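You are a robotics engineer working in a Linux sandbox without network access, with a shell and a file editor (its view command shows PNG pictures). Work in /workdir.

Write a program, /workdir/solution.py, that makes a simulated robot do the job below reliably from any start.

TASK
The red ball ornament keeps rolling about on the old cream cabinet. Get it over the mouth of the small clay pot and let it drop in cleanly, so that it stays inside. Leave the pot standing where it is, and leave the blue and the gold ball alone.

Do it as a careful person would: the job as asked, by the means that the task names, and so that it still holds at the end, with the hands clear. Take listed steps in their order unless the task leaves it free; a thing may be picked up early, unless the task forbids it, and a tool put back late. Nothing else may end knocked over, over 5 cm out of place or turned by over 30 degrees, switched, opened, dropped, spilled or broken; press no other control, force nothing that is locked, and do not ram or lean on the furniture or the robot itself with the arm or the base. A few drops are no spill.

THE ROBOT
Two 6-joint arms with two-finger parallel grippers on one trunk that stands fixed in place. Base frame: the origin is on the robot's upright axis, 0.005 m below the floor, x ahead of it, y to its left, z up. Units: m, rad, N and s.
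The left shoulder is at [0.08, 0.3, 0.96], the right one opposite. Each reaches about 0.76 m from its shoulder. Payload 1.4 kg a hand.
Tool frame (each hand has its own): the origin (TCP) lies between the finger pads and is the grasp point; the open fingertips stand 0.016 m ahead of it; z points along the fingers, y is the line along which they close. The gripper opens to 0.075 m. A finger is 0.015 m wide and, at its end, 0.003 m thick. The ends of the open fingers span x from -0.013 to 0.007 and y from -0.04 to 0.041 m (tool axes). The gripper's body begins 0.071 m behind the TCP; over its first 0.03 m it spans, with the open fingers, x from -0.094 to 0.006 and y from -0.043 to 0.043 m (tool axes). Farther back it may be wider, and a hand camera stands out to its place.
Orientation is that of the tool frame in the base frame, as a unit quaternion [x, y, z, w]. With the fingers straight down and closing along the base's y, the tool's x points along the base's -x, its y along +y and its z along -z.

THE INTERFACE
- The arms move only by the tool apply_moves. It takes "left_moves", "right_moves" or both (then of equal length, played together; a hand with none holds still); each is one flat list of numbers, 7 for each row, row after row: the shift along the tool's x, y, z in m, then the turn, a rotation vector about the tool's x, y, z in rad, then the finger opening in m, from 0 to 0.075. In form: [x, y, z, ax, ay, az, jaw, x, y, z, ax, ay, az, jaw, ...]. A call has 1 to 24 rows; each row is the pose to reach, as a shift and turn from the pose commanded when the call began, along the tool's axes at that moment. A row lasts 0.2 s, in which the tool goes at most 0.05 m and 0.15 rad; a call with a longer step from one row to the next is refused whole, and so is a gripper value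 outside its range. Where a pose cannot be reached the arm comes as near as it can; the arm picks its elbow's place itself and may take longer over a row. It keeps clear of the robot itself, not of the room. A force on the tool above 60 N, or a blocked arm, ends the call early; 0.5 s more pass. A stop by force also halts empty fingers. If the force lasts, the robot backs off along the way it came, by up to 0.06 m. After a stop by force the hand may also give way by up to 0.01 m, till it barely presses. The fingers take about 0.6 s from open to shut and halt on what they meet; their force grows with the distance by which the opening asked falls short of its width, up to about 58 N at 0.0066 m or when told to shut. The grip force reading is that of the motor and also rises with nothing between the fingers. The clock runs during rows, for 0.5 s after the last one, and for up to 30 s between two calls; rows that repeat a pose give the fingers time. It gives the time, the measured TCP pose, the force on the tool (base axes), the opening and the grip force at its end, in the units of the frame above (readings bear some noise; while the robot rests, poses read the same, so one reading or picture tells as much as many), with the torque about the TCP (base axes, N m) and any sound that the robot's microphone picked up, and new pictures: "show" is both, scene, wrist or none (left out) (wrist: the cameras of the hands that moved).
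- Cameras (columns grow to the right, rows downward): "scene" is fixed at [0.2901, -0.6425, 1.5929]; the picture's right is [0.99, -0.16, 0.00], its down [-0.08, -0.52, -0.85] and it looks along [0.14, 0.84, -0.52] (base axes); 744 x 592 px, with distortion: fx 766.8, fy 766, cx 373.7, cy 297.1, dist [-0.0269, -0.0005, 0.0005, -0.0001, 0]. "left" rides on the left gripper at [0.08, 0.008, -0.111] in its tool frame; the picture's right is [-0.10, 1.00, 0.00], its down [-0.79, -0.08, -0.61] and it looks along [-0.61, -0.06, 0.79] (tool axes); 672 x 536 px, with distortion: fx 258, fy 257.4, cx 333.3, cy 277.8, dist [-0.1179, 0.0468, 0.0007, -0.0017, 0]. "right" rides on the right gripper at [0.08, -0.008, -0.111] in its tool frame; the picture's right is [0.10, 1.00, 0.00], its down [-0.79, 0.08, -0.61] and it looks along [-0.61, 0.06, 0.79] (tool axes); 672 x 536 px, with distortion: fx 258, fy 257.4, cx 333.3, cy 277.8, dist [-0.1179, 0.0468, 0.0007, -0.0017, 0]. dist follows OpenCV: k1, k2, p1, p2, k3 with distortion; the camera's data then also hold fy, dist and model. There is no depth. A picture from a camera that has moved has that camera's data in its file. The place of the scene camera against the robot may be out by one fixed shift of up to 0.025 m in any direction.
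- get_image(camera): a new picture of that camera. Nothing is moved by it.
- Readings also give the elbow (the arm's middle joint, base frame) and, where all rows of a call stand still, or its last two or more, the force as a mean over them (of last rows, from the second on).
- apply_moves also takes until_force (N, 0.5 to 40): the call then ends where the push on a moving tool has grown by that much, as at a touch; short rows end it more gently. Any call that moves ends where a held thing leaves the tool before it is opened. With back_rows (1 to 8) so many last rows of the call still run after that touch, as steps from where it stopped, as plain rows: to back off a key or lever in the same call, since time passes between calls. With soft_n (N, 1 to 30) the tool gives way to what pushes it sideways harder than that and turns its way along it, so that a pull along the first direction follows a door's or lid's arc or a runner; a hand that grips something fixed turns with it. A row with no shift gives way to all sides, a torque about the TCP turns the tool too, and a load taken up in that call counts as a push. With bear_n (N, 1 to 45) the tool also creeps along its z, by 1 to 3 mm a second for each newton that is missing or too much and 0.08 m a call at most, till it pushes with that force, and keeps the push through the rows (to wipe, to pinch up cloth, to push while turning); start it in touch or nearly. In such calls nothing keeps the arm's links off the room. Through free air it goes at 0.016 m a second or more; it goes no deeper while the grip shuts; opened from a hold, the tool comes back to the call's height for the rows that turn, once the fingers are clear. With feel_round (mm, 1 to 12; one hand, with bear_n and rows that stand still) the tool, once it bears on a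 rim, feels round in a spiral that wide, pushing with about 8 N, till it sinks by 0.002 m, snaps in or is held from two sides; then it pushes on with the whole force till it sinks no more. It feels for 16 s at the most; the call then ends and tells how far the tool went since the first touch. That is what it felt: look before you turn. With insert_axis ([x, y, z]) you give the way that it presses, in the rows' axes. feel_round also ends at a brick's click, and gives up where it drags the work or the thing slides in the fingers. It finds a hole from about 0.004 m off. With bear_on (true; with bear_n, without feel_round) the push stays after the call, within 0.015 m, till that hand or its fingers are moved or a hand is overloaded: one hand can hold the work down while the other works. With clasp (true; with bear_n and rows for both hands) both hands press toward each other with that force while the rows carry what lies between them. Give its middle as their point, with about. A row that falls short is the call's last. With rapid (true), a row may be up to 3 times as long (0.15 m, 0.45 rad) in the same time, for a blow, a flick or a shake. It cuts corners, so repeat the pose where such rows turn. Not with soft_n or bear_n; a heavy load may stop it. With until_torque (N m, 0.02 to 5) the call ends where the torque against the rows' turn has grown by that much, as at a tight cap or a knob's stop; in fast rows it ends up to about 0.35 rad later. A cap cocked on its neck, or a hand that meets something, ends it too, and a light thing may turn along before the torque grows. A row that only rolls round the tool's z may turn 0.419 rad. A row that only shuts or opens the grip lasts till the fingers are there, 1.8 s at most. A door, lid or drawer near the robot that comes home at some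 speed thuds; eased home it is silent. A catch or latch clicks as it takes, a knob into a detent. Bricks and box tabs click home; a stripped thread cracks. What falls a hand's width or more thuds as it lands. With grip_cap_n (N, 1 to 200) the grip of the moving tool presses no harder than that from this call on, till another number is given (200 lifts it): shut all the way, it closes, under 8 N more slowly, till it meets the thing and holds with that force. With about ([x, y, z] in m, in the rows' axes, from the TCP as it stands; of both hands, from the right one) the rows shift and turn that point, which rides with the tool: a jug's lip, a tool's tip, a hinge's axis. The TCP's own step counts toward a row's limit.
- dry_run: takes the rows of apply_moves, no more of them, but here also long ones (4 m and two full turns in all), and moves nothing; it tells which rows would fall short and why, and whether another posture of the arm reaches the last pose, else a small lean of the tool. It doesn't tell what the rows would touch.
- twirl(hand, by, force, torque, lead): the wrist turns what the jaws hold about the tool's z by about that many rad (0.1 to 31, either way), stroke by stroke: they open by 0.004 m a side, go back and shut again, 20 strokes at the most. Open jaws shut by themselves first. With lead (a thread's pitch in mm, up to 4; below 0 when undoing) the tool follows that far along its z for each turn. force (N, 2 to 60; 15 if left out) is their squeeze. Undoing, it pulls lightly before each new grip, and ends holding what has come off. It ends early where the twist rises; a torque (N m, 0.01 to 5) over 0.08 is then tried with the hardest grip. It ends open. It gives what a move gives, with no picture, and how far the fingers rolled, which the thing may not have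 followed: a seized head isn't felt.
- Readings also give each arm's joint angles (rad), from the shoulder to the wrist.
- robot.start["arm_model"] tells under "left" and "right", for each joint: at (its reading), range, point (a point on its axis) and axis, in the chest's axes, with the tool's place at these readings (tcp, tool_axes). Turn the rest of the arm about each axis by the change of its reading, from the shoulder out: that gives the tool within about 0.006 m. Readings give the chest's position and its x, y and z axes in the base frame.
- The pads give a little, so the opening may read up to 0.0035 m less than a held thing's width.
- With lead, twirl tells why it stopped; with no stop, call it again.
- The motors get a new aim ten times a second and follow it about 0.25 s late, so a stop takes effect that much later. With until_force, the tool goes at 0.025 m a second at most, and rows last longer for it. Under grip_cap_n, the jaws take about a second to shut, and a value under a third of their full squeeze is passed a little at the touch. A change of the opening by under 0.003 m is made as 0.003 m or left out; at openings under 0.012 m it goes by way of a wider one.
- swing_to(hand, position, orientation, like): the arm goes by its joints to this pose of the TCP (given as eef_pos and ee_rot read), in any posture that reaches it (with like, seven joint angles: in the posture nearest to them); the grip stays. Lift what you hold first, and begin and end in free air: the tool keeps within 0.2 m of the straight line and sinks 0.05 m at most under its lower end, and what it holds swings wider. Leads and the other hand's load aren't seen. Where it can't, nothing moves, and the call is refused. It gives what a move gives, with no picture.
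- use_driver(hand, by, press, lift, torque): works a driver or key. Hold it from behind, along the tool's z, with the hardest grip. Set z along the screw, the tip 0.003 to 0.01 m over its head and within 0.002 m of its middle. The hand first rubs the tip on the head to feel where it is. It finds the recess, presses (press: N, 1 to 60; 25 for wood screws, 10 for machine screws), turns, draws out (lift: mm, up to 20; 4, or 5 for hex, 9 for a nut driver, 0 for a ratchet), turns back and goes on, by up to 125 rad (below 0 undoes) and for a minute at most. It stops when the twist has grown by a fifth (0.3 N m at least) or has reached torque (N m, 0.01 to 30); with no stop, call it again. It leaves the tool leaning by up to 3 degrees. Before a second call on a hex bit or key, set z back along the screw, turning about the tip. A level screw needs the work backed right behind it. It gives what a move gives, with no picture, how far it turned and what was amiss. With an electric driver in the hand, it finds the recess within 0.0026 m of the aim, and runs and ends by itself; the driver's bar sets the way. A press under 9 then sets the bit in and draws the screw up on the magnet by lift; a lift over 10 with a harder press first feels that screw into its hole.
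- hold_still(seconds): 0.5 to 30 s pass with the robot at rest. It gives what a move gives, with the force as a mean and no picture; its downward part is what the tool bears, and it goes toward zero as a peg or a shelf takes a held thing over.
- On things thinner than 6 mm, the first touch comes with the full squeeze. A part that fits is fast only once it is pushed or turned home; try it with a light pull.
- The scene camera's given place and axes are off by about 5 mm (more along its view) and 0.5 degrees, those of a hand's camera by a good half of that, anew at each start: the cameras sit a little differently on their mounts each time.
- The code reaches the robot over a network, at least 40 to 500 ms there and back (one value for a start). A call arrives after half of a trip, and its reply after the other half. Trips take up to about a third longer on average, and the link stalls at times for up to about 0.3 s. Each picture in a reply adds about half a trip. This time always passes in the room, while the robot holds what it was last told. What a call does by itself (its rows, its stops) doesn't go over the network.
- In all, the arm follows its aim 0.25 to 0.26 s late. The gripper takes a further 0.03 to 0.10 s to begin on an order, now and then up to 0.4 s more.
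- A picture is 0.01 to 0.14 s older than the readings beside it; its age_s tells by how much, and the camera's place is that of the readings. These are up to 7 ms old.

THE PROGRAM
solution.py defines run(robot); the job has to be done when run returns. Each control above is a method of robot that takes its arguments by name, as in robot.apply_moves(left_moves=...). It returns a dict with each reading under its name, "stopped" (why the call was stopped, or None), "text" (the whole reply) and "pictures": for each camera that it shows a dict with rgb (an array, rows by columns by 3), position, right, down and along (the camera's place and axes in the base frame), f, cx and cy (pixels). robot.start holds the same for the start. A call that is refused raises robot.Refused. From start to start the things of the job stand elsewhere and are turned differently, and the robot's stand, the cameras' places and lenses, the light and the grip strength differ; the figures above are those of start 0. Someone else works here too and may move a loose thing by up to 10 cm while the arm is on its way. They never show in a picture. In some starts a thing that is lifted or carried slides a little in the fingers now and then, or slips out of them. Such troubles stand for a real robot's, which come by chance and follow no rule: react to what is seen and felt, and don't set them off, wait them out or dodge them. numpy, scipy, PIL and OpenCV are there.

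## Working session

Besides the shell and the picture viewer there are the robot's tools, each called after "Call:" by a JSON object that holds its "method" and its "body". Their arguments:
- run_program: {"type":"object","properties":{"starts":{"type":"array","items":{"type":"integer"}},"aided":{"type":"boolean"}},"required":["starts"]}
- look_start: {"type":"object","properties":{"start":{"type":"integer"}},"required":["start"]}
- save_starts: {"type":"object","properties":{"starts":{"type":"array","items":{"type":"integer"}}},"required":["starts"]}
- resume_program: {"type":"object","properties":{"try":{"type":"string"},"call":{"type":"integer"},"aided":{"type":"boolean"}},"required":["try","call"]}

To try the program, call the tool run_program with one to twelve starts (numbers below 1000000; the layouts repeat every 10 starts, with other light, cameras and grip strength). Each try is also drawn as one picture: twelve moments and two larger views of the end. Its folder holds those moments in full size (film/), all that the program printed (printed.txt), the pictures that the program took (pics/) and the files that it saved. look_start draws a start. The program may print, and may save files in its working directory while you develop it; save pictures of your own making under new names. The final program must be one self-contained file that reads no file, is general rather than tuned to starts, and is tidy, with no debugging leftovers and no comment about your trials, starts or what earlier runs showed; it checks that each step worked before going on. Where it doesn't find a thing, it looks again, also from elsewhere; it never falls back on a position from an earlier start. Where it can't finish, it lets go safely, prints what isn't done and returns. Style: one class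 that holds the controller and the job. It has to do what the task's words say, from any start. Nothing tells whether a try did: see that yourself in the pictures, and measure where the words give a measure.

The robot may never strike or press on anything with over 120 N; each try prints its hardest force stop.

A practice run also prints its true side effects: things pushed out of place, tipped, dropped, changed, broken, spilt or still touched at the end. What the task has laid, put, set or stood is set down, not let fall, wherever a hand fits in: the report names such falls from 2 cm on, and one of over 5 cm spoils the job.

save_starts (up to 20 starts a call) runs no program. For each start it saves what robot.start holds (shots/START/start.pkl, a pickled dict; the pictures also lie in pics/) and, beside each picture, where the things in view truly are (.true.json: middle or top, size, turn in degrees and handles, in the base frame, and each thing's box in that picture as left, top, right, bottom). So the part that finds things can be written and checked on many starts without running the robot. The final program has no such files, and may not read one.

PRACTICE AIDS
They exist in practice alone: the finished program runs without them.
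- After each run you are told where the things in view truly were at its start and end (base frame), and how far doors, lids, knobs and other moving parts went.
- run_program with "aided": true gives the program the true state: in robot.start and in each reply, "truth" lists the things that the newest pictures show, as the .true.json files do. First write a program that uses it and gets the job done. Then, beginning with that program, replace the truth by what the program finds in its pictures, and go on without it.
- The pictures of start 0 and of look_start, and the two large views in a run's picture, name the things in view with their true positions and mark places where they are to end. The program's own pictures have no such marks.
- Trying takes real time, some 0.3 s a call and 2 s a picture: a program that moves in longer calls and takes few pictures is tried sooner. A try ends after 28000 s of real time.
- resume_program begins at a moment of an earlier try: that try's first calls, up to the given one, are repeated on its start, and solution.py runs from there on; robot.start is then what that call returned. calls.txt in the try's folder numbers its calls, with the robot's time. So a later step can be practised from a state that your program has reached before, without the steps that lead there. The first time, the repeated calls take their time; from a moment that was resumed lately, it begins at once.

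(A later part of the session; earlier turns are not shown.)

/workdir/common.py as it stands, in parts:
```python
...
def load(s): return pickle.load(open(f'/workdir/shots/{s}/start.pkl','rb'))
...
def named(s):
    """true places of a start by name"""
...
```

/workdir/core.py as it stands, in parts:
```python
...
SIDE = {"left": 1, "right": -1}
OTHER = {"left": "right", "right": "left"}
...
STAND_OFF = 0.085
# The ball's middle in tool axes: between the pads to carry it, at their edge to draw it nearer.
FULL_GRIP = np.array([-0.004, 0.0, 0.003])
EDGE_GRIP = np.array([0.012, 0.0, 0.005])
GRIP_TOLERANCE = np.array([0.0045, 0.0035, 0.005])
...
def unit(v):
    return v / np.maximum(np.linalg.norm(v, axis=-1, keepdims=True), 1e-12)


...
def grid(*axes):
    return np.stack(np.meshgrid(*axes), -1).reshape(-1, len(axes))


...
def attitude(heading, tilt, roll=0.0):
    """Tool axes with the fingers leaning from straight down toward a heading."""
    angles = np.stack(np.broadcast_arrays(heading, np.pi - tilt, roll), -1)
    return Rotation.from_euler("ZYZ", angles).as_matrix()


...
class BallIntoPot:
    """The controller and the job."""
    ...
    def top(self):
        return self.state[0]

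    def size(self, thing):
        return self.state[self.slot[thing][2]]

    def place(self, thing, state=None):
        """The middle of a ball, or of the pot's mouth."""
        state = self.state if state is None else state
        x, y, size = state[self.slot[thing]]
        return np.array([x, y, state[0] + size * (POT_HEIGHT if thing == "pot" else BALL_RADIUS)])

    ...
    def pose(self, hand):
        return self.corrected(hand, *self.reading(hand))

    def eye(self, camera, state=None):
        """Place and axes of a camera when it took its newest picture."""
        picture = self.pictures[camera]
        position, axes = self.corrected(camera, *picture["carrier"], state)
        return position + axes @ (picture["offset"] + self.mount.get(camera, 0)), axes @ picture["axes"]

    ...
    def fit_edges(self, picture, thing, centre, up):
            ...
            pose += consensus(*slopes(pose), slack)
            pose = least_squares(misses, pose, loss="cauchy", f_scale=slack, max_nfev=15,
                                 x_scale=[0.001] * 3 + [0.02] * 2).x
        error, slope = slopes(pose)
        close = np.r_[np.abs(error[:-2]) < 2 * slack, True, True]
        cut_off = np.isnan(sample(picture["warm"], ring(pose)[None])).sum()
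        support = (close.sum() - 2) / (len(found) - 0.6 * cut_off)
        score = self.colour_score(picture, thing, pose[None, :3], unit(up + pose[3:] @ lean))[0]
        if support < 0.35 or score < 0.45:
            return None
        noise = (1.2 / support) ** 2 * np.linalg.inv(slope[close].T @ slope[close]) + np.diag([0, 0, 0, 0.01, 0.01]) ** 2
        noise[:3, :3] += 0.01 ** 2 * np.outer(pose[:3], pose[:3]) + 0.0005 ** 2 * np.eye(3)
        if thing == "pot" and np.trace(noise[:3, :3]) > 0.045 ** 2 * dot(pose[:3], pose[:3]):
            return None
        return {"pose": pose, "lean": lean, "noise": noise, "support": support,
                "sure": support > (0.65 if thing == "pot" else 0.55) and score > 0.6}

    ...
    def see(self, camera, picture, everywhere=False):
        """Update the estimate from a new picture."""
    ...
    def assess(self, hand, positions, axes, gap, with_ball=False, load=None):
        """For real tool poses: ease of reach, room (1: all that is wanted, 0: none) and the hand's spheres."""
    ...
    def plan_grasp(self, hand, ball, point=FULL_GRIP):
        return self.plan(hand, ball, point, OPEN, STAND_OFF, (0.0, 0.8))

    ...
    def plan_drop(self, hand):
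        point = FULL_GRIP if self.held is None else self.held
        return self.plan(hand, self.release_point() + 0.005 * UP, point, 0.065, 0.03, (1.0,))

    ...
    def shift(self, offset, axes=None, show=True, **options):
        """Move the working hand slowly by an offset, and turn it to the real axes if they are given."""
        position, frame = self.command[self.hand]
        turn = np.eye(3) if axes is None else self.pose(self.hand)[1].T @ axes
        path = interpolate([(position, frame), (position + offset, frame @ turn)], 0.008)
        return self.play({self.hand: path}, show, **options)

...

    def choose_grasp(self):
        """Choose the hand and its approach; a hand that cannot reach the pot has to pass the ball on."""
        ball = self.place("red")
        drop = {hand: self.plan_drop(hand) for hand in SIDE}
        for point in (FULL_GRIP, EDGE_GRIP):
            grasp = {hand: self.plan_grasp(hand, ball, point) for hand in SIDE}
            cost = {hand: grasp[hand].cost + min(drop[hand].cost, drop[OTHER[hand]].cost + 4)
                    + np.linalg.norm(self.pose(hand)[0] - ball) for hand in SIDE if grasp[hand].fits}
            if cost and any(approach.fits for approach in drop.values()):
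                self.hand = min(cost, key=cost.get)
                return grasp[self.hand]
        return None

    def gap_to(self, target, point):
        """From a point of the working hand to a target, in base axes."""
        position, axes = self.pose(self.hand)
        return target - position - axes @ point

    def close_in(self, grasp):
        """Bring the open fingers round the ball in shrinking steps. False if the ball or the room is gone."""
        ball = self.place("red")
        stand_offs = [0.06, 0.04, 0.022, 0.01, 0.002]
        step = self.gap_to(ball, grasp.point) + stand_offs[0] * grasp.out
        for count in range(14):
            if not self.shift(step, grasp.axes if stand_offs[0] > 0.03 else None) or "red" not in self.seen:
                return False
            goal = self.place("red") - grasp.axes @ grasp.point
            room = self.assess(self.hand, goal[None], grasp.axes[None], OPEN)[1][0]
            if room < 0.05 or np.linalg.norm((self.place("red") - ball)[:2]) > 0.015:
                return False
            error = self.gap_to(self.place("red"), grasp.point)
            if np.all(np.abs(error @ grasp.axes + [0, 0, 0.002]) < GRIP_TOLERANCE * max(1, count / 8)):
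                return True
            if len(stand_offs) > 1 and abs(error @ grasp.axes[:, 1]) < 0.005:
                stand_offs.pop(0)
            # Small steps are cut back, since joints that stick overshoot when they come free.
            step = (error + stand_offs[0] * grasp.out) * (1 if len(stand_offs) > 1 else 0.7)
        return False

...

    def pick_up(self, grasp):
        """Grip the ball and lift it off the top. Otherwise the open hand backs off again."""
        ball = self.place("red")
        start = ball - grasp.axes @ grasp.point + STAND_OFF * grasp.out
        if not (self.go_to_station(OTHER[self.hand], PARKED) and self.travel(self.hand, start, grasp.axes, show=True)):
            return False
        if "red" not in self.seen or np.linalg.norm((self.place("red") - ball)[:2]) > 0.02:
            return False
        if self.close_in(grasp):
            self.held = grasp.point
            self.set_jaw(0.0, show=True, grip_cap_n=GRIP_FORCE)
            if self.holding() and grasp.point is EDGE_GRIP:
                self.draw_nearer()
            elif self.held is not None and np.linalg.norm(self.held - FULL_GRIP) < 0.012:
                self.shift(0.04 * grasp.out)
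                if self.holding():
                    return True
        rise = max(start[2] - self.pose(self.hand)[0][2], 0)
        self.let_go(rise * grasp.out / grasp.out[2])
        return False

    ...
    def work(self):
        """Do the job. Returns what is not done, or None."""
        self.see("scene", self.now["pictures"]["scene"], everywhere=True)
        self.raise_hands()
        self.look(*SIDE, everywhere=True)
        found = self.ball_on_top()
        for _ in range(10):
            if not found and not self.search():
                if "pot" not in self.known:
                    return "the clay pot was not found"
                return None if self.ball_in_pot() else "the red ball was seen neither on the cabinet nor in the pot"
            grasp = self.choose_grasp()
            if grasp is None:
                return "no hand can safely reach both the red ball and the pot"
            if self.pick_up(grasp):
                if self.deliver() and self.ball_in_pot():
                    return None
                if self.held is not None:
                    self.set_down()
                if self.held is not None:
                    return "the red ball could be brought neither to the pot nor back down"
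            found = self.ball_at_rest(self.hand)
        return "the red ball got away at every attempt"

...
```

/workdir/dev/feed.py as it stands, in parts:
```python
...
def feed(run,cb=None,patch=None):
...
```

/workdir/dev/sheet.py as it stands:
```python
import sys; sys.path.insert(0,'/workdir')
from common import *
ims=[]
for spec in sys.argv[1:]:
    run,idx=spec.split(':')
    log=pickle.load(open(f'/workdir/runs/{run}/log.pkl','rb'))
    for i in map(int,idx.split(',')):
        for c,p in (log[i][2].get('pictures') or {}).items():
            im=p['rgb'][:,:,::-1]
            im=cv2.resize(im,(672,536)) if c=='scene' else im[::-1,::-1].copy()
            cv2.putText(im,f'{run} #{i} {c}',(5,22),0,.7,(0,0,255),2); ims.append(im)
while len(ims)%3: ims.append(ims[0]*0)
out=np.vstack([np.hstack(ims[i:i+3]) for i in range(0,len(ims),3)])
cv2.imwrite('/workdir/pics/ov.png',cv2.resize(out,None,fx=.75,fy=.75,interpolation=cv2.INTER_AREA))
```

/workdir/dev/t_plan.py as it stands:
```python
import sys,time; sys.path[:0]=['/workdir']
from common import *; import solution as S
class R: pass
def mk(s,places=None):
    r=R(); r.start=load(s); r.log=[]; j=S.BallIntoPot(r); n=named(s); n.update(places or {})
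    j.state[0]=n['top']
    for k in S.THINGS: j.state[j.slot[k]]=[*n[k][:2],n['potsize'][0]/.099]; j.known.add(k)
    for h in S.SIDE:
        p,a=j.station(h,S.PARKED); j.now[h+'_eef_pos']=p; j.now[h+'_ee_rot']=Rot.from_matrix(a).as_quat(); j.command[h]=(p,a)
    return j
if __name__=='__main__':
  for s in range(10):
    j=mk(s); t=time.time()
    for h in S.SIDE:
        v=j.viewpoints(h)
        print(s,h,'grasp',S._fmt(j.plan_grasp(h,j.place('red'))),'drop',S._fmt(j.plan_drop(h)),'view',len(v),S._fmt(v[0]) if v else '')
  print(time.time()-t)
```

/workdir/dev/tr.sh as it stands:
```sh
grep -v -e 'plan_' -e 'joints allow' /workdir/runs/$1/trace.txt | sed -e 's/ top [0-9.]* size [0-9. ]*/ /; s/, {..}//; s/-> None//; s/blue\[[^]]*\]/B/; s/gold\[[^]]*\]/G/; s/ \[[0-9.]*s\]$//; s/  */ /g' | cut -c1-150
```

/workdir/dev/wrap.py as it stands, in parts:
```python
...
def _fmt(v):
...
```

```bash
cd /workdir && python - <<'E'
s=open('core.py').read()
s=s.replace("np.linalg.inv(slope[close].T @ slope[close]) + np.diag([0, 0, 0, 0.01, 0.01]) ** 2\n","np.linalg.inv(slope[close].T @ slope[close] + np.eye(5))\n        noise += np.diag([0.0005] * 3 + [0.01] * 2) ** 2\n")
s=s.replace("np.outer(pose[:3], pose[:3]) + 0.0005 ** 2 * np.eye(3)","np.outer(pose[:3], pose[:3])")
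s=s.replace('''        if support < 0.35 or score < 0.45:
''','''        needed = 0.45 if thing == "pot" else 0.35
        if support < needed or score < 0.45:
''')
s=s.replace('''support > (0.65 if thing == "pot" else 0.55) and''','support > needed + 0.2 and')
open('core.py','w').write(s)
E
cat > dev/t_scene2.py <<'E'
import sys,time; sys.path[:0]=['/workdir','/workdir/dev']
from common import *; import core as S
class R: pass
E={k:[] for k in S.THINGS}; top=[]
for s in range(60):
    r=R(); r.start=load(s); j=S.BallIntoPot(r); n=named(s); j.see('scene',r.start['pictures']['scene'],True); top.append(j.top-n['top'])
    for k in S.THINGS:
        if k in j.seen:
            e=np.linalg.norm(j.place(k)[:2]-n[k][:2]); E[k].append(e)
            if e>.06: print(s,k,'false',j.place(k).round(3),n[k])
        elif k!='gold': print(s,k,'missing')
print({k:(len(v),np.round(np.max(v),3)) for k,v in E.items()},np.percentile(top,[0,50,100]).round(3))
E
python dev/t_scene2.py; python dev/t_pot.py runs/009_* runs/011_* runs/012_*; python dev/feed.py runs/012_* | cut -c1-150 | sed 's/top.*held/held/'
```

```text
2 blue missing
37 blue missing
39 blue missing
59 blue missing
{'pot': (60, np.float64(0.057)), 'blue': (56, np.float64(0.053)), 'gold': (56, np.float64(0.054)), 'red': (60, np.float64(0.054))} [-0.026 -0.008  0.008]
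009_start9 BAD #2gold
011_start105 #18:0.48[0, 0, -2] #19:0.46[0, 0, -3] 
011_start107 BAD #2gold
n 137 miss 0 support [0.51 0.56 0.79] rms [2.9 1.5 1.9] release mean [-2.5  0.4 -0.3] sd [1.8 1.6 1.7] lookout support [0.65 0.73 0.87] 59s
012_start200 8998998788878787-      held [-3.  0.  3.] err [-3.  1. -0.]
012_start201 8997775666667777773---- held [-9. -0. -5.] err [-0. -1. -2.]
012_start202 9-9877877776666777644  held [-5.  0. -3.] err [-1.  2. -1.]
012_start203 99988866876887-        held [2. 0. 2.] err [-3.  1.  0.]
012_start204 999887777777877764     held [-4. -0.  3.] err [-1.  0. -0.]
012_start205 8889999999878777877999997667878878663 held [-5. -0.  3.] err [-4. -0.  5.] top   2.4 ba
012_start206 9987786667677775455577767775- held [-1.  0. -0.] err [-1.  1. -3.]
012_start207 9999888778777777       held [-3.  1.  2.] err [ 0.  0. -2.]
012_start208 899777788898886-       held [-4.  0.  3.] err [-3. -1.  1.]
012_start209 8986676666779667-      held [-3. -0. -1.] err [-4. -3.  3.]
012_start212 8-9988677777677777877- held [ 8.  0. -1.] err [-7.  3.  3.]
012_start215 7999999988878887674-   held [-4.  1.  1.] err [ 0.  0. -2.]
rms [3.3 1.6 2.3] mean [-2.5  0.6  0.2] {'pot': (174, [0.52, 0.72]), 'blue': (102, [0.45, 0.75]), 'gold': (139, [0.5, 0.82]), 'red': (238, [0.57, 0.78
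```

```bash
cd /workdir && sh dev/tr.sh 012_start201 | grep -e held -e travel | sed 's/red\[[^]]*\]/R/' | cut -c1-125; echo; sh dev/tr.sh 012_start202 | sed -n '4,32p' | cut -c1-125; python dev/sheet.py 012_start202:5,10,14,15,16,17
```

```text
 8.5 #4 travel(left, [0.27, 0.3, 0.9358], <head 0 tilt 0 side 0>) -> True
 12.2 #5 travel(right, [0.6174, -0.1302, 1.0002], <head 9 tilt 45 side 0>) -> True
 25.5 #13 see(right) G held [-4. 0. 3.] derr [ -87.6 -168.9 96.5] gap 0.05
 27.8 #14 see(right) G R held [-10.2 -0.5 -4.3] derr [ -74. -164.5 56. ] gap 0.05
 32.4 #15 see(right) R held [-9.3 -0.2 -5.4] derr [ -0.7 -2.5 -28.1] gap 0.05
 32.4 #15 travel(right, [0.5666, -0.2952, 1.0378], <head 0 tilt 84 side 0>) -> True
 32.4 #16 see(right, False) R held [-9.3 -0.2 -5.3] derr [ -0.7 -2.5 -28.1] gap 0.05
 34.6 #18 see(right) R held [-9.1 -0.3 -5.6] derr [ 2.1 0.2 -29. ] gap 0.05
 34.6 #19 see(right, False) R held [-9.2 -0.2 -5.5] derr [ 2. 0.2 -29.1] gap 0.05
 36.9 #21 see(right) pot[0.561, -0.297] R held [-9.1 -0.3 -5.6] derr [ 7.2 3.8 -24.2] gap 0.05
 38.5 #22 see(right) pot[0.561, -0.296] held [-9.1 -0.3 -5.6] derr [ 4.2 3.9 -11.8] gap 0.05
 39.8 #23 see(right) pot[0.561, -0.296] held [-9.1 -0.3 -5.6] derr [ -0.5 1. -10.6] gap 0.05
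 41.1 #24 see(right) pot[0.561, -0.296] held [-9.1 -0.3 -5.6] derr [ -2.6 0.3 -10.2] gap 0.05
 42.4 #25 see(right) pot[0.561, -0.296] held [-9.1 -0.3 -5.6] derr [-1.8 -0.3 -6.4] gap 0.05
 50.6 #29 travel(right, [0.5825, -0.2538, 1.1353], <head -15 tilt 60 side -49>) -> True
 55.0 #30 travel(right, [0.27, -0.3, 0.9395], <head 0 tilt 0 side 0>) -> True

 4.0 #3 choose_grasp() -> (3.406, True, [-0.004, 0.0, 0.003], <head -37 tilt 35 side -9>, [-0.3615, 0.3142, 0.8778])
 9.6 #4 travel(right, [0.27, -0.3, 0.9247], <head 0 tilt 0 side 0>) -> True
 13.4 #5 see(left) G red[0.611, 0.129] gerr [ 21.9 -25.7 -73.8]
 13.4 #5 travel(left, [0.5814, 0.1604, 0.9862], <head -37 tilt 35 side -9>) -> True
 15.5 #6 see(left) red[0.612, 0.127] gerr [ 24.5 -23.5 -41.5]
 17.6 #7 see(left) red[0.611, 0.127] gerr [ 11.1 -12.5 -36.7]
 19.6 #8 see(left) red[0.612, 0.129] gerr [ 10.8 -4.7 -20.2]
 21.5 #9 see(left) red[0.611, 0.128] gerr [ 4.8 -3.4 -10. ]
 23.1 #10 see(left) red[0.611, 0.127] gerr [ 1.6 -2.2 -3.4]
 24.8 #11 see(left) red[0.611, 0.127] gerr [ 1.1 -2.1 -3.3]
 26.5 #12 see(left) red[0.611, 0.127] gerr [ 0.3 -1.4 -3.9]
 28.1 #13 see(left) red[0.61, 0.127] gerr [-1.2 -0.9 -4.3]
 29.8 #14 see(left) red[0.611, 0.128] gerr [ 0.6 -0.1 2.7]
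 29.8 #14 close_in((3.406, True, [-0.004, 0.0, 0.003], <head -37 tilt 35 side -9>, [-0.3615, 0.3142, 0.8778])) -> True
 33.1 #15 see(left) held [-4. 0. 3.] derr [-113.6 -0.9 90.6] gap 0.0496
 35.7 #16 see(left) red[0.611, 0.128] held [-5.7 0.4 -2. ] derr [-97.3 -12.4 60.7] gap 0.0496
 35.7 #16 pick_up((3.406, True, [-0.004, 0.0, 0.003], <head -37 tilt 35 side -9>, [-0.3615, 0.3142, 0.8778])) -> True
 40.1 #17 see(left) G red[0.61, 0.127] held [-5. 0.3 -2.6] derr [ 3.8 2.2 -42.3] gap 0.0496
 40.1 #17 travel(left, [0.4975, 0.1275, 1.0304], <head -21 tilt 68 side 0>) -> True
 40.1 #18 see(left, False) G red[0.61, 0.127] held [-5. 0.3 -2.7] derr [ 3.8 2.3 -42.2] gap 0.0496
 40.1 #19 see(scene, False) pot[0.496, 0.127] G red[0.609, 0.127]
 43.7 #20 see(left) pot[0.496, 0.127] G red[0.609, 0.128] held [-5.4 0.1 -2.3] derr [ 2.6 0.2 -22.6] gap 0.0496
 45.6 #21 see(left) pot[0.496, 0.127] G red[0.609, 0.127] held [-5.7 0.2 -2.1] derr [-0.2 1.5 -7. ] gap 0.0496
 47.3 #22 see(left) pot[0.496, 0.127] G held [-5.7 0.2 -2.1] derr [-0.9 -0.7 -3.7] gap 0.0496
 47.3 #22 carry_to_pot(<head -21 tilt 68 side 0>) -> True
 52.6 #25 deliver() -> True
 56.6 #26 see(left) gerr [ 66.3 26. -213.1]
 56.6 #26 travel(left, [0.537, 0.1028, 1.124], <head 8 tilt 55 side 45>) -> True
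 56.6 #26 shows_ball_in_pot(left) -> True
```

View /workdir/runs/012_start202/film.png

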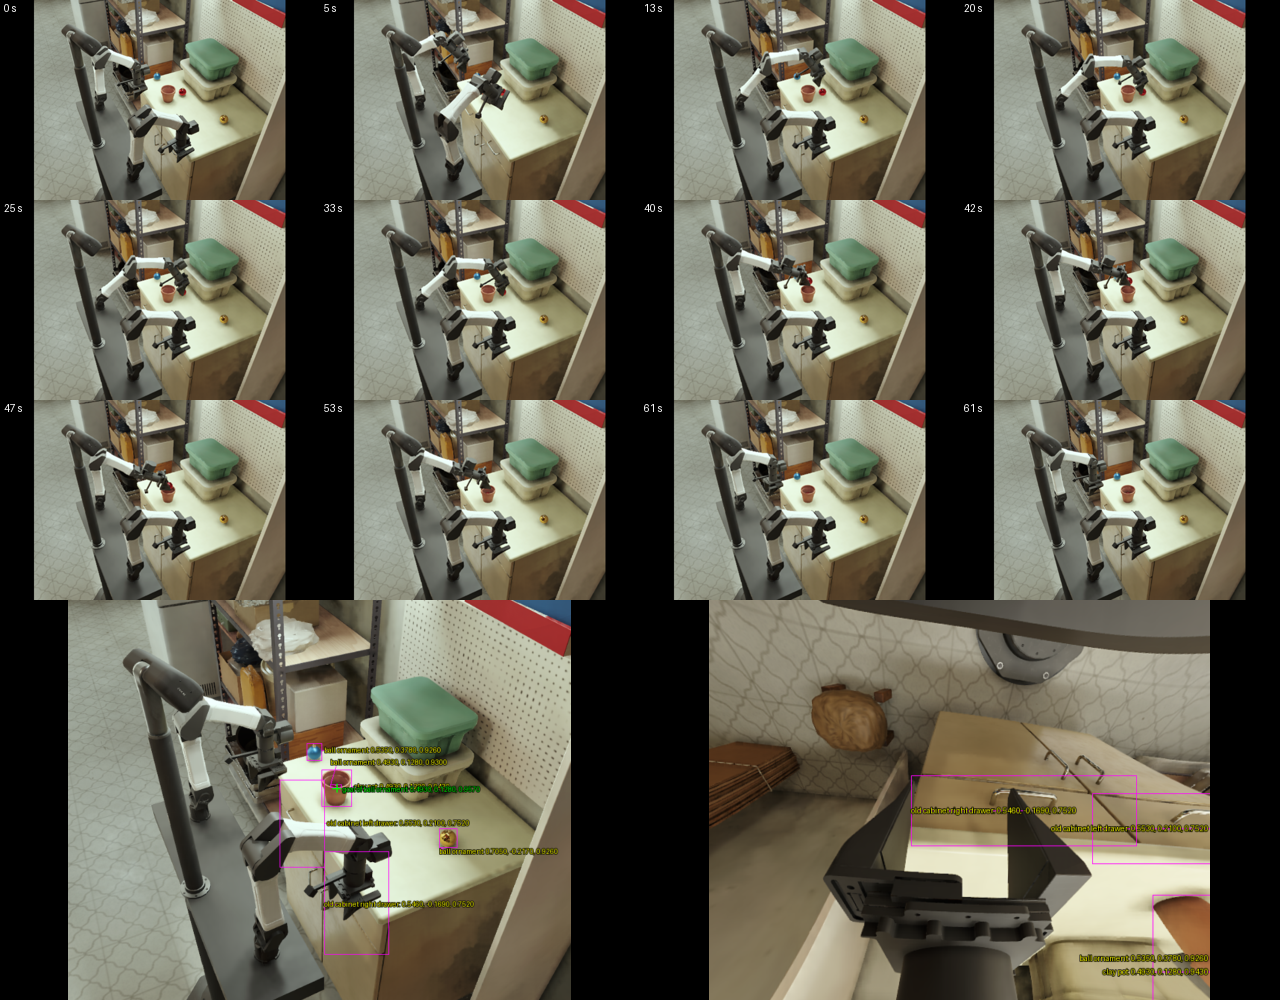

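View /workdir/pics/ov.png

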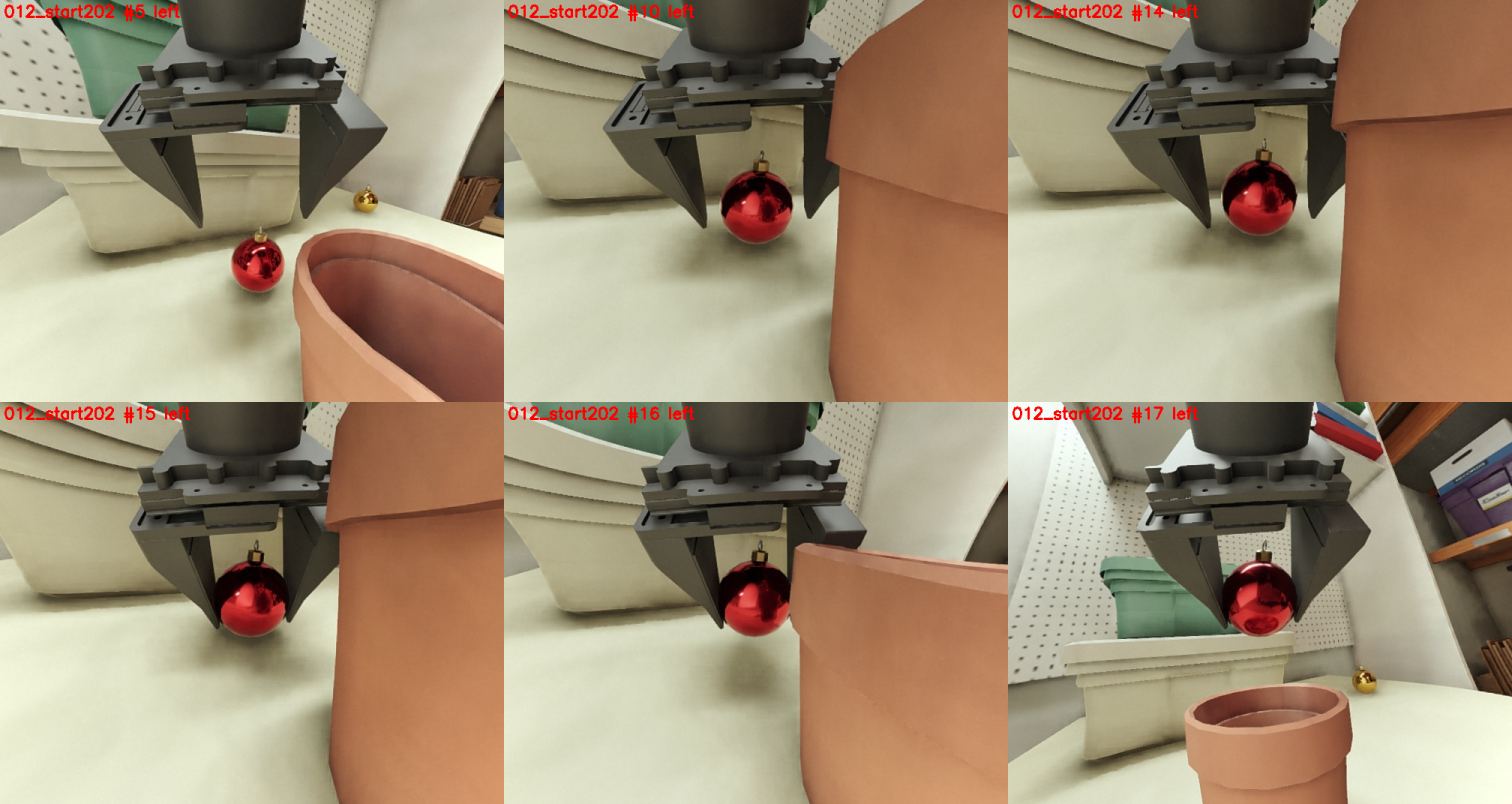

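```bash
cd /workdir && cat > dev/t_room.py <<'E'
import sys; sys.path[:0]=['/workdir','/workdir/dev']
from feed import *
for run in sys.argv[1:]:
    run=run.split('/')[-1]; o=[]
    def cb(ev,j,T,rep):
        if ev in('see left','see right') and j.robot.i>3 and j.robot.i<19:
            h=ev[4:]; p,a=j.pose(h); e,r,(c,rad)=j.assess(h,p[None],a[None],j.now[h+'_finger_gap']); m=j.place('pot')
            b=np.linalg.norm(c[0,:,:2]-m[:2],axis=1)-S.POT_RADIUS*j.size('pot'); ab=c[0,:,2]-m[2]
            d=np.where((b>0)&(ab>0),np.hypot(b,ab),np.maximum(b,ab))-rad; k=d.argmin()
            vis=any('pot' in t['name'] for t in rep.get('truth') or [])
            o.append(f"#{j.robot.i}{'P' if 'pot' in j.seen else ''} {1000*d[k]:.0f}mm@{np.int32(1000*(c[0,k]-p)@a).tolist()}"+(f" T{T['pot']['centre'][:2]}" if vis else ''))
    feed(run,cb); print(run,' | '.join(o))
E
python dev/t_room.py runs/012_start202 runs/011_start102 runs/011_start122
```

```text
012_start202 #5P 21mm@[6, -42, 0] T[0.495, 0.127] | #6P 3mm@[7, -51, -28] T[0.495, 0.127] | #7P 10mm@[7, -57, -41] T[0.495, 0.127] | #8 4mm@[7, -62, -55] T[0.495, 0.127] | #9P 4mm@[7, -62, -55] T[0.495, 0.127] | #10P 1mm@[7, -62, -69] T[0.495, 0.127] | #11 1mm@[6, -62, -69] T[0.495, 0.127] | #12 1mm@[6, -62, -69] T[0.495, 0.127] | #13 2mm@[6, -62, -69] T[0.495, 0.127] | #14 2mm@[7, -62, -69] T[0.495, 0.127] | #15 3mm@[-8, -32, -85] T[0.495, 0.127] | #16P 2mm@[6, -44, -42] T[0.494, 0.128] | #17P 49mm@[6, -27, 15] T[0.494, 0.128] | #18P 49mm@[7, -27, 16] T[0.494, 0.128]
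011_start102 #5P 7mm@[7, -42, 0] T[0.495, 0.127] | #6P 11mm@[6, -45, -13] T[0.495, 0.127] | #7P 9mm@[6, -51, -28] T[0.495, 0.127] | #8P 8mm@[7, -62, -55] T[0.495, 0.127] | #9P 4mm@[6, -62, -55] T[0.495, 0.127] | #10 -2mm@[7, -62, -69] T[0.495, 0.127] | #11 2mm@[6, -62, -69] T[0.495, 0.127] | #12 5mm@[6, -49, -69] T[0.495, 0.127] | #13P 4mm@[6, -44, -41] T[0.495, 0.127] | #15P 37mm@[6, 27, 15] T[0.495, 0.127] | #16P 27mm@[7, 27, 16] T[0.495, 0.127] | #17P 10mm@[6, 27, 15] T[0.495, 0.127] | #18P 7mm@[6, 27, 15] T[0.495, 0.127]
011_start122 #5P 14mm@[6, -42, 0] T[0.495, 0.127] | #6P 14mm@[6, -42, 0] T[0.495, 0.127] | #8P 14mm@[6, -42, 0] T[0.495, 0.127] | #9 46mm@[86, 9, -120] T[0.495, 0.127] | #10 40mm@[87, 9, -119] T[0.495, 0.127] | #11 33mm@[87, 9, -120] T[0.495, 0.127] | #12 32mm@[86, 9, -119] T[0.495, 0.127] | #13 30mm@[86, 8, -120] T[0.495, 0.127] | #14 29mm@[86, 9, -119] T[0.495, 0.127] | #15 28mm@[86, 8, -120] T[0.495, 0.127] | #16 28mm@[87, 8, -120] T[0.495, 0.127] | #17 32mm@[87, 9, -120] T[0.495, 0.127] | #18P 38mm@[7, 27, 16] T[0.495, 0.127]
```

```bash
cd /workdir && cat core.py dev/wrap.py > solution.py && cat > dev/t_l2c.py <<'E'
import sys; sys.path[:0]=['/workdir','/workdir/dev']
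from t_plan import *
j=mk(2); h='left'; ball=j.place('red'); m=j.place('pot')
def clear(point,axes,out,gap):
    D=[];E=[];X=[]
    for t in (0,.02,.04,.06,.085):
        p=ball-axes@point+t*out; e,r,(c,rad)=j.assess(h,p,axes,gap)
        b=np.linalg.norm(c[...,:2]-m[:2],axis=-1)-S.POT_RADIUS*j.size('pot'); ab=c[...,2]-m[2]
        D.append((np.where((b>0)&(ab>0),np.hypot(b,ab),np.maximum(b,ab))-rad).min(1)); E.append(e); X.append((c[...,0]+rad).max(1))
        if t==0: top=(c[...,2]-rad-j.top).min(1)
    return np.array(D),np.min(E,0),np.max(X,0),top
g=j.plan_grasp(h,ball); D,e,x,top=clear(g.point,g.axes[None],g.out[None],.075); print('now',S._fmt(g),(1000*D.T).round(),e,x,top)
C=S.grid(np.radians(np.arange(-80,-20,3)),np.radians(np.arange(25,66,2.5)),np.radians(np.arange(-60,61,10)),[0,.4,.8])
axes=S.attitude(*C.T[:3]); ac=axes[:,:,1]; st=C[:,3:]; out=S.unit(st*(S.UP-ac*ac[:,2:])-(1-st)*axes[:,:,2])
for gap in(.075,.069):
  for point in(S.FULL_GRIP,np.array([0,0,.007]),S.EDGE_GRIP):
    D,e,x,top=clear(point,axes,out,gap)
    for emin in(.15,.5):
        ok=(e>emin)&(top>.008)&(np.abs(ac[:,2])<.35); d=np.where(ok,D.min(0),-1); k=d.argmax()
        print(gap,point,emin,np.degrees(C[k,:3]).round(),C[k,3],S._fmt(axes[k]),(1000*D[:,k]).round(),e[k].round(2),x[k].round(3),top[k].round(3))
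E
python dev/t_l2c.py
```

```text
now (3.158, True, [-0.004, 0.0, 0.003], <head -39 tilt 35 side -10>, [-0.3804, 0.3404, 0.8599]) [[ 6.  6. 10. 10. 13.]] [0.81514269] [0.68127221] [0.00333956]
0.075 [-0.004  0.     0.003] 0.15 [-26.  32.   0.] 0.4 <head -26 tilt 33 side 0> [ 2.  7.  7. 12. 18.] 0.3 0.677 0.01
0.075 [-0.004  0.     0.003] 0.5 [-23.  32.   0.] 0.0 <head -23 tilt 33 side -0> [1. 5. 2. 4. 2.] 0.93 0.675 0.01
0.075 [0.    0.    0.007] 0.15 [-41.  35. -20.] 0.0 <head -41 tilt 35 side -11> [ 8. 10.  9.  9. 11.] 0.64 0.684 0.008
0.075 [0.    0.    0.007] 0.5 [-41.  35. -20.] 0.0 <head -41 tilt 35 side -11> [ 8. 10.  9.  9. 11.] 0.64 0.684 0.008
0.075 [0.012 0.    0.005] 0.15 [-50.  40. -30.] 0.0 <head -50 tilt 40 side -19> [20. 21. 20. 22. 23.] 0.32 0.696 0.009
0.075 [0.012 0.    0.005] 0.5 [-50.  42. -30.] 0.0 <head -50 tilt 43 side -20> [17. 18. 18. 19. 21.] 0.77 0.694 0.008
0.069 [-0.004  0.     0.003] 0.15 [-74.  53.   0.] 0.0 <head -74 tilt 52 side 0> [ 3.  8. 15. 22. 29.] 0.46 0.679 0.011
0.069 [-0.004  0.     0.003] 0.5 [-71.  53.   0.] 0.0 <head -71 tilt 52 side 0> [ 1.  4. 12. 18. 25.] 1.09 0.672 0.011
0.069 [0.    0.    0.007] 0.15 [-41.  35. -20.] 0.0 <head -41 tilt 35 side -11> [ 8.  9.  9.  9. 12.] 0.64 0.682 0.009
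0.069 [0.    0.    0.007] 0.5 [-41.  35. -20.] 0.0 <head -41 tilt 35 side -11> [ 8.  9.  9.  9. 12.] 0.64 0.682 0.009
0.069 [0.012 0.    0.005] 0.15 [-50.  40. -30.] 0.0 <head -50 tilt 40 side -19> [20. 21. 21. 22. 25.] 0.32 0.695 0.01
0.069 [0.012 0.    0.005] 0.5 [-50.  42. -30.] 0.0 <head -50 tilt 43 side -20> [17. 18. 19. 20. 23.] 0.77 0.693 0.009
```

```bash
cd /workdir && python - <<'E'
s=open('core.py').read()
s=s.replace('''# The ball's middle in tool axes: between the pads to carry it, at their edge to draw it nearer.
FULL_GRIP = np.array([-0.004, 0.0, 0.003])
''','''# The ball's middle in tool axes: amid the pads, nearer their tips and to one side where room
# is scarce, and at their edge to draw it nearer where it is hardly in reach.
FULL_GRIP = np.array([-0.004, 0.0, 0.003])
TIP_GRIPS = np.array([[-0.002, 0.003, 0.007], [-0.002, -0.003, 0.007]])
''')
old=s[s.index('    def choose_grasp(self):'):s.index('    def gap_to(')]
new='''    def best_grasp(self, hand):
        """The approach for the firmest grip that reach and room allow."""
        best = self.plan_grasp(hand, self.place("red"))
        for point, handicap in ((TIP_GRIPS[0], 0.7), (TIP_GRIPS[1], 0.7), (EDGE_GRIP, 20)):
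            if best.cost > handicap:
                grasp = self.plan_grasp(hand, self.place("red"), point)
                if grasp.cost + handicap < best.cost:
                    best = grasp._replace(cost=grasp.cost + handicap)
        return best

    def choose_grasp(self):
        """Choose the hand and its approach; a hand that cannot reach the pot has to pass the ball on."""
        grasp = {hand: self.best_grasp(hand) for hand in SIDE}
        drop = {hand: self.plan_drop(hand) for hand in SIDE}
        cost = {hand: grasp[hand].cost + min(drop[hand].cost, drop[OTHER[hand]].cost + 4)
                + np.linalg.norm(self.pose(hand)[0] - self.place("red")) for hand in SIDE if grasp[hand].fits}
        if not cost or not any(approach.fits for approach in drop.values()):
            return None
        self.hand = min(cost, key=cost.get)
        return grasp[self.hand]

'''
s=s.replace(old,new)
open('core.py','w').write(s)
E
cat core.py dev/wrap.py > solution.py; cat > dev/t_l2d.py <<'E'
import sys; sys.path[:0]=['/workdir','/workdir/dev']
from t_plan import *
def clear(point,axes,out,gap):
    D=[];E=[];X=[]
    for t in (0,.02,.04,.06,.085):
        p=ball-axes@point+t*out; e,r,(c,rad)=j.assess(j.hand,p,axes,gap)
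        b=np.linalg.norm(c[...,:2]-m[:2],axis=-1)-S.POT_RADIUS*j.size('pot'); ab=c[...,2]-m[2]
        D.append((np.where((b>0)&(ab>0),np.hypot(b,ab),np.maximum(b,ab))-rad).min(1)); E.append(e); X.append((c[...,0]+rad).max(1))
        if t==0: top=(c[...,2]-rad-j.top).min(1)
    return np.array(D),np.min(E,0),np.max(X,0),top
for s in range(10):
    j=mk(s); ball=j.place('red'); m=j.place('pot'); t=time.process_time()
    g=j.choose_grasp(); D,e,x,top=clear(g.point,g.axes[None],g.out[None],.075); print(s,j.hand,S._fmt(g[:4]),(1000*D.T).round(),e.round(2),x.round(3),top.round(3),round(time.process_time()-t,1))
E
python dev/t_l2d.py
```

```text
0 left (0.000, True, [-0.004, 0.0, 0.003], <head -7 tilt 32 side 0>) [[122. 131. 142. 156. 172.]] [4.55] [0.507] [0.01] 0.9
1 right (0.039, True, [-0.004, 0.0, 0.003], <head 10 tilt 46 side 0>) [[56. 52. 50. 54. 63.]] [1.44] [0.683] [0.01] 1.0
2 left (3.158, True, [-0.004, 0.0, 0.003], <head -39 tilt 35 side -10>) [[ 6.  6. 10. 10. 13.]] [0.82] [0.681] [0.003] 1.4
3 right (0.050, True, [-0.004, 0.0, 0.003], <head 13 tilt 48 side 0>) [[110. 109. 109. 111. 118.]] [1.3] [0.679] [0.009] 0.8
4 right (0.000, True, [-0.004, 0.0, 0.003], <head 17 tilt 32 side 0>) [[25. 35. 46. 56. 62.]] [3.85] [0.582] [0.01] 0.5
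5 left (0.000, True, [-0.004, 0.0, 0.003], <head -15 tilt 32 side 0>) [[147. 157. 169. 182. 200.]] [4.37] [0.562] [0.01] 0.5
6 left (0.072, True, [-0.004, 0.0, 0.003], <head -10 tilt 48 side 0>) [[ 98.  98.  98. 100. 108.]] [1.] [0.669] [0.011] 0.8
7 left (0.000, True, [-0.004, 0.0, 0.003], <head -29 tilt 32 side 0>) [[34. 42. 51. 60. 66.]] [2.35] [0.585] [0.009] 0.5
8 right (0.004, True, [-0.004, 0.0, 0.003], <head 25 tilt 36 side 0>) [[80. 80. 81. 86. 93.]] [1.] [0.645] [0.01] 0.5
9 right (0.000, True, [-0.004, 0.0, 0.003], <head 33 tilt 32 side 0>) [[24. 25. 31. 39. 50.]] [4.54] [0.495] [0.009] 0.5
```

```bash
cd /workdir && cat > dev/t_l2e.py <<'E'
exec(open('/workdir/dev/t_l2d.py').read().split('for s in range(10)')[0])
j=mk(2); ball=j.place('red'); m=j.place('pot')
for p in ([-.004,0,.003],[-.002,.003,.007],[-.002,-.003,.007],[-.002,-.004,.008],[0,-.004,.007],[0.001,-.003,.005],[0.002,-.004,.004],[.012,0,.005]):
    g=j.plan_grasp('left',ball,np.array(p)); D,e,x,top=clear(g.point,g.axes[None],g.out[None],.075); print(S._fmt(g[:4]),(1000*D.T).round(),e.round(2),x.round(3),top.round(3))
E
python dev/t_l2e.py
```

```text
(3.158, True, [-0.004, 0.0, 0.003], <head -39 tilt 35 side -10>) [[ 6.  6. 10. 10. 13.]] [0.82] [0.681] [0.003]
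(2.634, True, [-0.002, 0.003, 0.007], <head -47 tilt 37 side -16>) [[ 9. 10. 10. 12. 14.]] [0.77] [0.683] [0.005]
(2.655, True, [-0.002, -0.003, 0.007], <head -42 tilt 36 side -14>) [[ 8. 11. 11. 13. 16.]] [0.79] [0.682] [0.005]
(2.446, True, [-0.002, -0.004, 0.008], <head -43 tilt 36 side -15>) [[ 9. 12. 12. 14. 17.]] [0.76] [0.683] [0.005]
(2.356, True, [0.0, -0.004, 0.007], <head -44 tilt 36 side -15>) [[10. 13. 13. 15. 19.]] [0.7] [0.685] [0.005]
(2.462, True, [0.001, -0.003, 0.005], <head -43 tilt 37 side -14>) [[ 9. 11. 13. 15. 19.]] [0.92] [0.685] [0.005]
(2.340, True, [0.002, -0.004, 0.004], <head -41 tilt 37 side -12>) [[ 9. 10. 14. 15. 18.]] [0.81] [0.686] [0.005]
(1.753, True, [0.012, 0.0, 0.005], <head -49 tilt 43 side -17>) [[13. 17. 19. 22. 27.]] [0.93] [0.693] [0.01]
```

```bash
cd /workdir && python - <<'E'
s=open('core.py').read()
s=s.replace('''# The ball's middle in tool axes: amid the pads, nearer their tips and to one side where room
# is scarce, and at their edge to draw it nearer where it is hardly in reach.
''','''# The ball's middle in tool axes: amid the pads, nearer their tips where room is scarce,
# and at their edge to draw it nearer where it is hardly in reach.
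''')
s=s.replace("TIP_GRIPS = np.array([[-0.002, 0.003, 0.007], [-0.002, -0.003, 0.007]])","TIP_GRIP = np.array([-0.001, 0.0, 0.008])")
s=s.replace("((TIP_GRIPS[0], 0.7), (TIP_GRIPS[1], 0.7), (EDGE_GRIP, 20))","((TIP_GRIP, 0.4), (EDGE_GRIP, 20))")
s=s.replace("np.linalg.norm(self.held - FULL_GRIP) < 0.012","np.linalg.norm(self.held - FULL_GRIP) < 0.013")
open('core.py','w').write(s)
E
cat core.py dev/wrap.py > solution.py; python dev/t_l2d.py | sed -n 3p; sh dev/tr.sh 012_start212 | sed -n '4,30p' | cut -c1-125
```

```text
2 left (2.786, True, [-0.001, 0.0, 0.008], <head -47 tilt 37 side -16>) [[10. 11. 11. 14. 16.]] [0.74] [0.684] [0.005] 0.9
 3.5 #3 choose_grasp() -> (3.242, True, [-0.004, 0.0, 0.003], <head -37 tilt 36 side -9>, [-0.3621, 0.319, 0.8758])
 7.8 #4 travel(right, [0.27, -0.3, 0.9248], <head 0 tilt 0 side 0>) -> True
 11.2 #5 see(left) G red[0.646, 0.086] gerr [ 66.7 -69. -74.5]
 11.2 #5 travel(left, [0.5776, 0.1596, 0.9861], <head -37 tilt 36 side -9>) -> True
 11.2 #5 pick_up((3.242, True, [-0.004, 0.0, 0.003], <head -37 tilt 36 side -9>, [-0.3621, 0.319, 0.8758])) -> False
 11.2 #6 see(left, True) G red[0.646, 0.086] gerr [ 66.6 -68.8 -74.4]
 11.2 #8 see(left, True) G red[0.646, 0.086] gerr [ 66.8 -68.7 -74.4]
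 11.2 #8 ball_at_rest(left) -> True
 11.2 #8 choose_grasp() -> (0.808, True, [-0.004, 0.0, 0.003], <head -46 tilt 51 side 1>, [-0.2443, 0.2341, 0.941])
 15.9 #9 see(left) G red[0.645, 0.087] gerr [ 17.9 -21.5 -83.7]
 15.9 #9 travel(left, [0.6219, 0.1095, 0.9916], <head -46 tilt 51 side 1>) -> True
 17.7 #10 see(left) G red[0.646, 0.087] gerr [ 14.3 -15.5 -59.6]
 19.3 #11 see(left) G red[0.645, 0.09] gerr [ 9.8 -7.2 -40. ]
 20.8 #12 see(left) G red[0.645, 0.09] gerr [ 1.4 -5. -36.9]
 22.6 #13 see(left) red[0.647, 0.089] gerr [ 6.6 -2.6 5.2]
 23.7 #14 see(left) red[0.647, 0.09] gerr [ 5.6 -0.7 8. ]
 24.9 #15 see(left) red[0.648, 0.089] gerr [ 7.4 -2.7 4.6]
 26.0 #16 see(left) red[0.648, 0.089] gerr [ 3.4 -1.1 4.4]
 27.1 #17 see(left) red[0.647, 0.09] gerr [2.7 0.2 3.9]
 27.1 #17 close_in((0.808, True, [-0.004, 0.0, 0.003], <head -46 tilt 51 side 1>, [-0.2443, 0.2341, 0.941])) -> True
 29.9 #18 see(left) G red[0.647, 0.091] held [5.7 0.1 1.8] derr [-152.2 33.5 87.8] gap 0.0536
 32.0 #19 see(left) G red[0.647, 0.091] held [6.5 0.2 1. ] derr [-138.7 25.7 68. ] gap 0.0536
 32.0 #19 pick_up((0.808, True, [-0.004, 0.0, 0.003], <head -46 tilt 51 side 1>, [-0.2443, 0.2341, 0.941])) -> True
 36.0 #20 see(left) pot[0.497, 0.128] G red[0.648, 0.09] held [6.7 0.2 0.5] derr [ -3.9 4.9 -27.1] gap 0.0536
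 36.0 #20 travel(left, [0.5005, 0.1259, 1.0394], <head -22 tilt 32 side 0>) -> True
 37.3 #21 see(left) pot[0.497, 0.128] G red[0.648, 0.089] held [ 6.5 -0. 1. ] derr [ 1.3 2.8 -21.8] gap 0.0536
 38.7 #22 see(left) pot[0.497, 0.128] G red[0.648, 0.089] held [6.6 0. 0.8] derr [ 1.2 2.2 -10.2] gap 0.0536
```

```bash
cd /workdir && cat dev/t_servo.py; for r in runs/011_* runs/012_*; do echo -n "$(basename $r) "; awk '/close_in/{print ""; exit} /gerr/ && !/True\)/{match($0,/gerr \[[^]]*\]/); s=substr($0,RSTART+6,RLENGTH-7); n=split(s,a," "); printf "%d ", a[n]}' $r/trace.txt; done
```

```text
import sys; sys.path[:0]=['/workdir','/workdir/dev']
from common import *
import core as S
def steps(run,full=False):
    log=pickle.load(open(f'runs/{run}/log.pkl','rb'))
    rd=lambda r,h:(np.array(r[h+'_eef_pos']),Rot.from_quat(r[h+'_ee_rot']).as_matrix())
    cmd={h:rd(log[0][2],h) for h in S.SIDE}; prev=dict(cmd); q={h:np.array(log[0][2][h+'_joint angles']) for h in S.SIDE}
    for i,(n,kw,r) in enumerate(log):
        for h in S.SIDE:
            if h+'_moves' in kw:
                row=np.array(kw[h+'_moves'][-7:]); p,a=cmd[h]; d=a@row[:3]; cmd[h]=(p+d,a@S.turned(row[3:6])); now=rd(r,h); q1=np.array(r[h+'_joint angles'])
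                yield (i,h,d,now[0]-prev[h][0],now[0]-cmd[h][0],q1-q[h],r)+((cmd[h],) if full else ())
                prev[h]=now; q[h]=q1
                if np.linalg.norm(now[0]-cmd[h][0])>.025: cmd[h]=now
if __name__=='__main__':
    a,b=map(int,sys.argv[2:4])
    for i,h,d,m,lag,dq,r in steps(sys.argv[1]):
        if a<=i<=b: print(i,h[0],'cmd',np.round(1000*d,1),'moved',np.round(1000*m,1),'read-cmd',np.round(1000*lag,1),'dq',np.int32(np.round(1000*dq))[[0,1,3,4,5,6]],'F',r[h+'_wrist_force'])
011_start100 -77 -55 -40 -20 -9 -3 -3 -1 
011_start101 -74 -67 -68 -47 -21 -10 -5 -4 -2 
011_start102 -69 -49 -38 -22 -7 0 0 
011_start103 -75 -55 -39 -20 -13 -1 0 
011_start104 -84 -57 -35 -27 -8 -3 -3 -2 
011_start105 -76 -63 -39 -21 -9 -4 -3 -2 
011_start106 -78 -58 -36 -15 -12 -8 -4 
011_start107 -71 -60 -37 -22 -8 -5 -1 
011_start108 -79 -77 -64 -43 -21 -10 -4 -1 
011_start109 -76 -62 -37 -22 -10 -3 -2 
011_start112 -73 -48 -33 -30 -25 -14 -4 -1 0 
011_start122 -67 -75 -70 -31 -23 -14 -3 0 
012_start200 -75 -55 -40 -21 -9 -4 -2 
012_start201 -73 -60 -33 -18 -11 -3 -5 5 
012_start202 -73 -41 -36 -20 -10 -3 -3 -3 -4 2 
012_start203 -72 -63 -32 -19 -5 -3 
012_start204 -85 -63 -37 -21 -9 -3 -3 0 
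012_start205 -80 -86 -51 -40 -27 -6 -6 -3 
012_start206 -78 -59 -38 -15 -10 -5 -2 
012_start207 -79 -62 -36 -21 -9 -4 -2 
012_start208 -79 -54 -44 -20 -11 -3 
012_start209 -74 -62 -34 -23 -9 -3 -3 -1 
012_start212 -74 -83 -59 -40 -36 5 8 4 4 3 
012_start215 -78 -87 -58 -32 -22 -15 -5 -3 -3 0 
```

```bash
cd /workdir && python - <<'E'
s=open('core.py').read()
s=s.replace('''        for count in range(14):
            if not self.shift(step''','''        for count in range(18):
            if not self.shift(step''')
s=s.replace("GRIP_TOLERANCE * max(1, count / 8)","GRIP_TOLERANCE * max(1, count / 9)")
s=s.replace('''            if len(stand_offs) > 1 and abs(error @ grasp.axes[:, 1]) < 0.005:
                stand_offs.pop(0)
''','''            centred = abs(error @ grasp.axes[:, 1]) < 0.005
            while len(stand_offs) > 1 and centred and -error @ grasp.out < stand_offs[0] + 0.01:
                stand_offs.pop(0)
''')
s=s.replace('''    def pick_up(self, grasp):
        """Grip the ball and lift it off the top. Otherwise the open hand backs off again."""
''','''    def pick_up(self, grasp, leeway):
        """Grip the ball and lift it if it sits well on the pads. Otherwise the open hand backs off again."""
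''')
s=s.replace("elif self.held is not None and np.linalg.norm(self.held - FULL_GRIP) < 0.013:","elif self.held is not None and np.abs(self.held - FULL_GRIP).max() < leeway:")
s=s.replace('''        for _ in range(10):
            if not found''','''        for attempt in range(10):
            if not found''')
s=s.replace("if self.pick_up(grasp):","if self.pick_up(grasp, 0.009 + 0.0005 * attempt):")
open('core.py','w').write(s)
E
cat core.py dev/wrap.py > solution.py; python -c "import solution"
```

```text
(no output)
```

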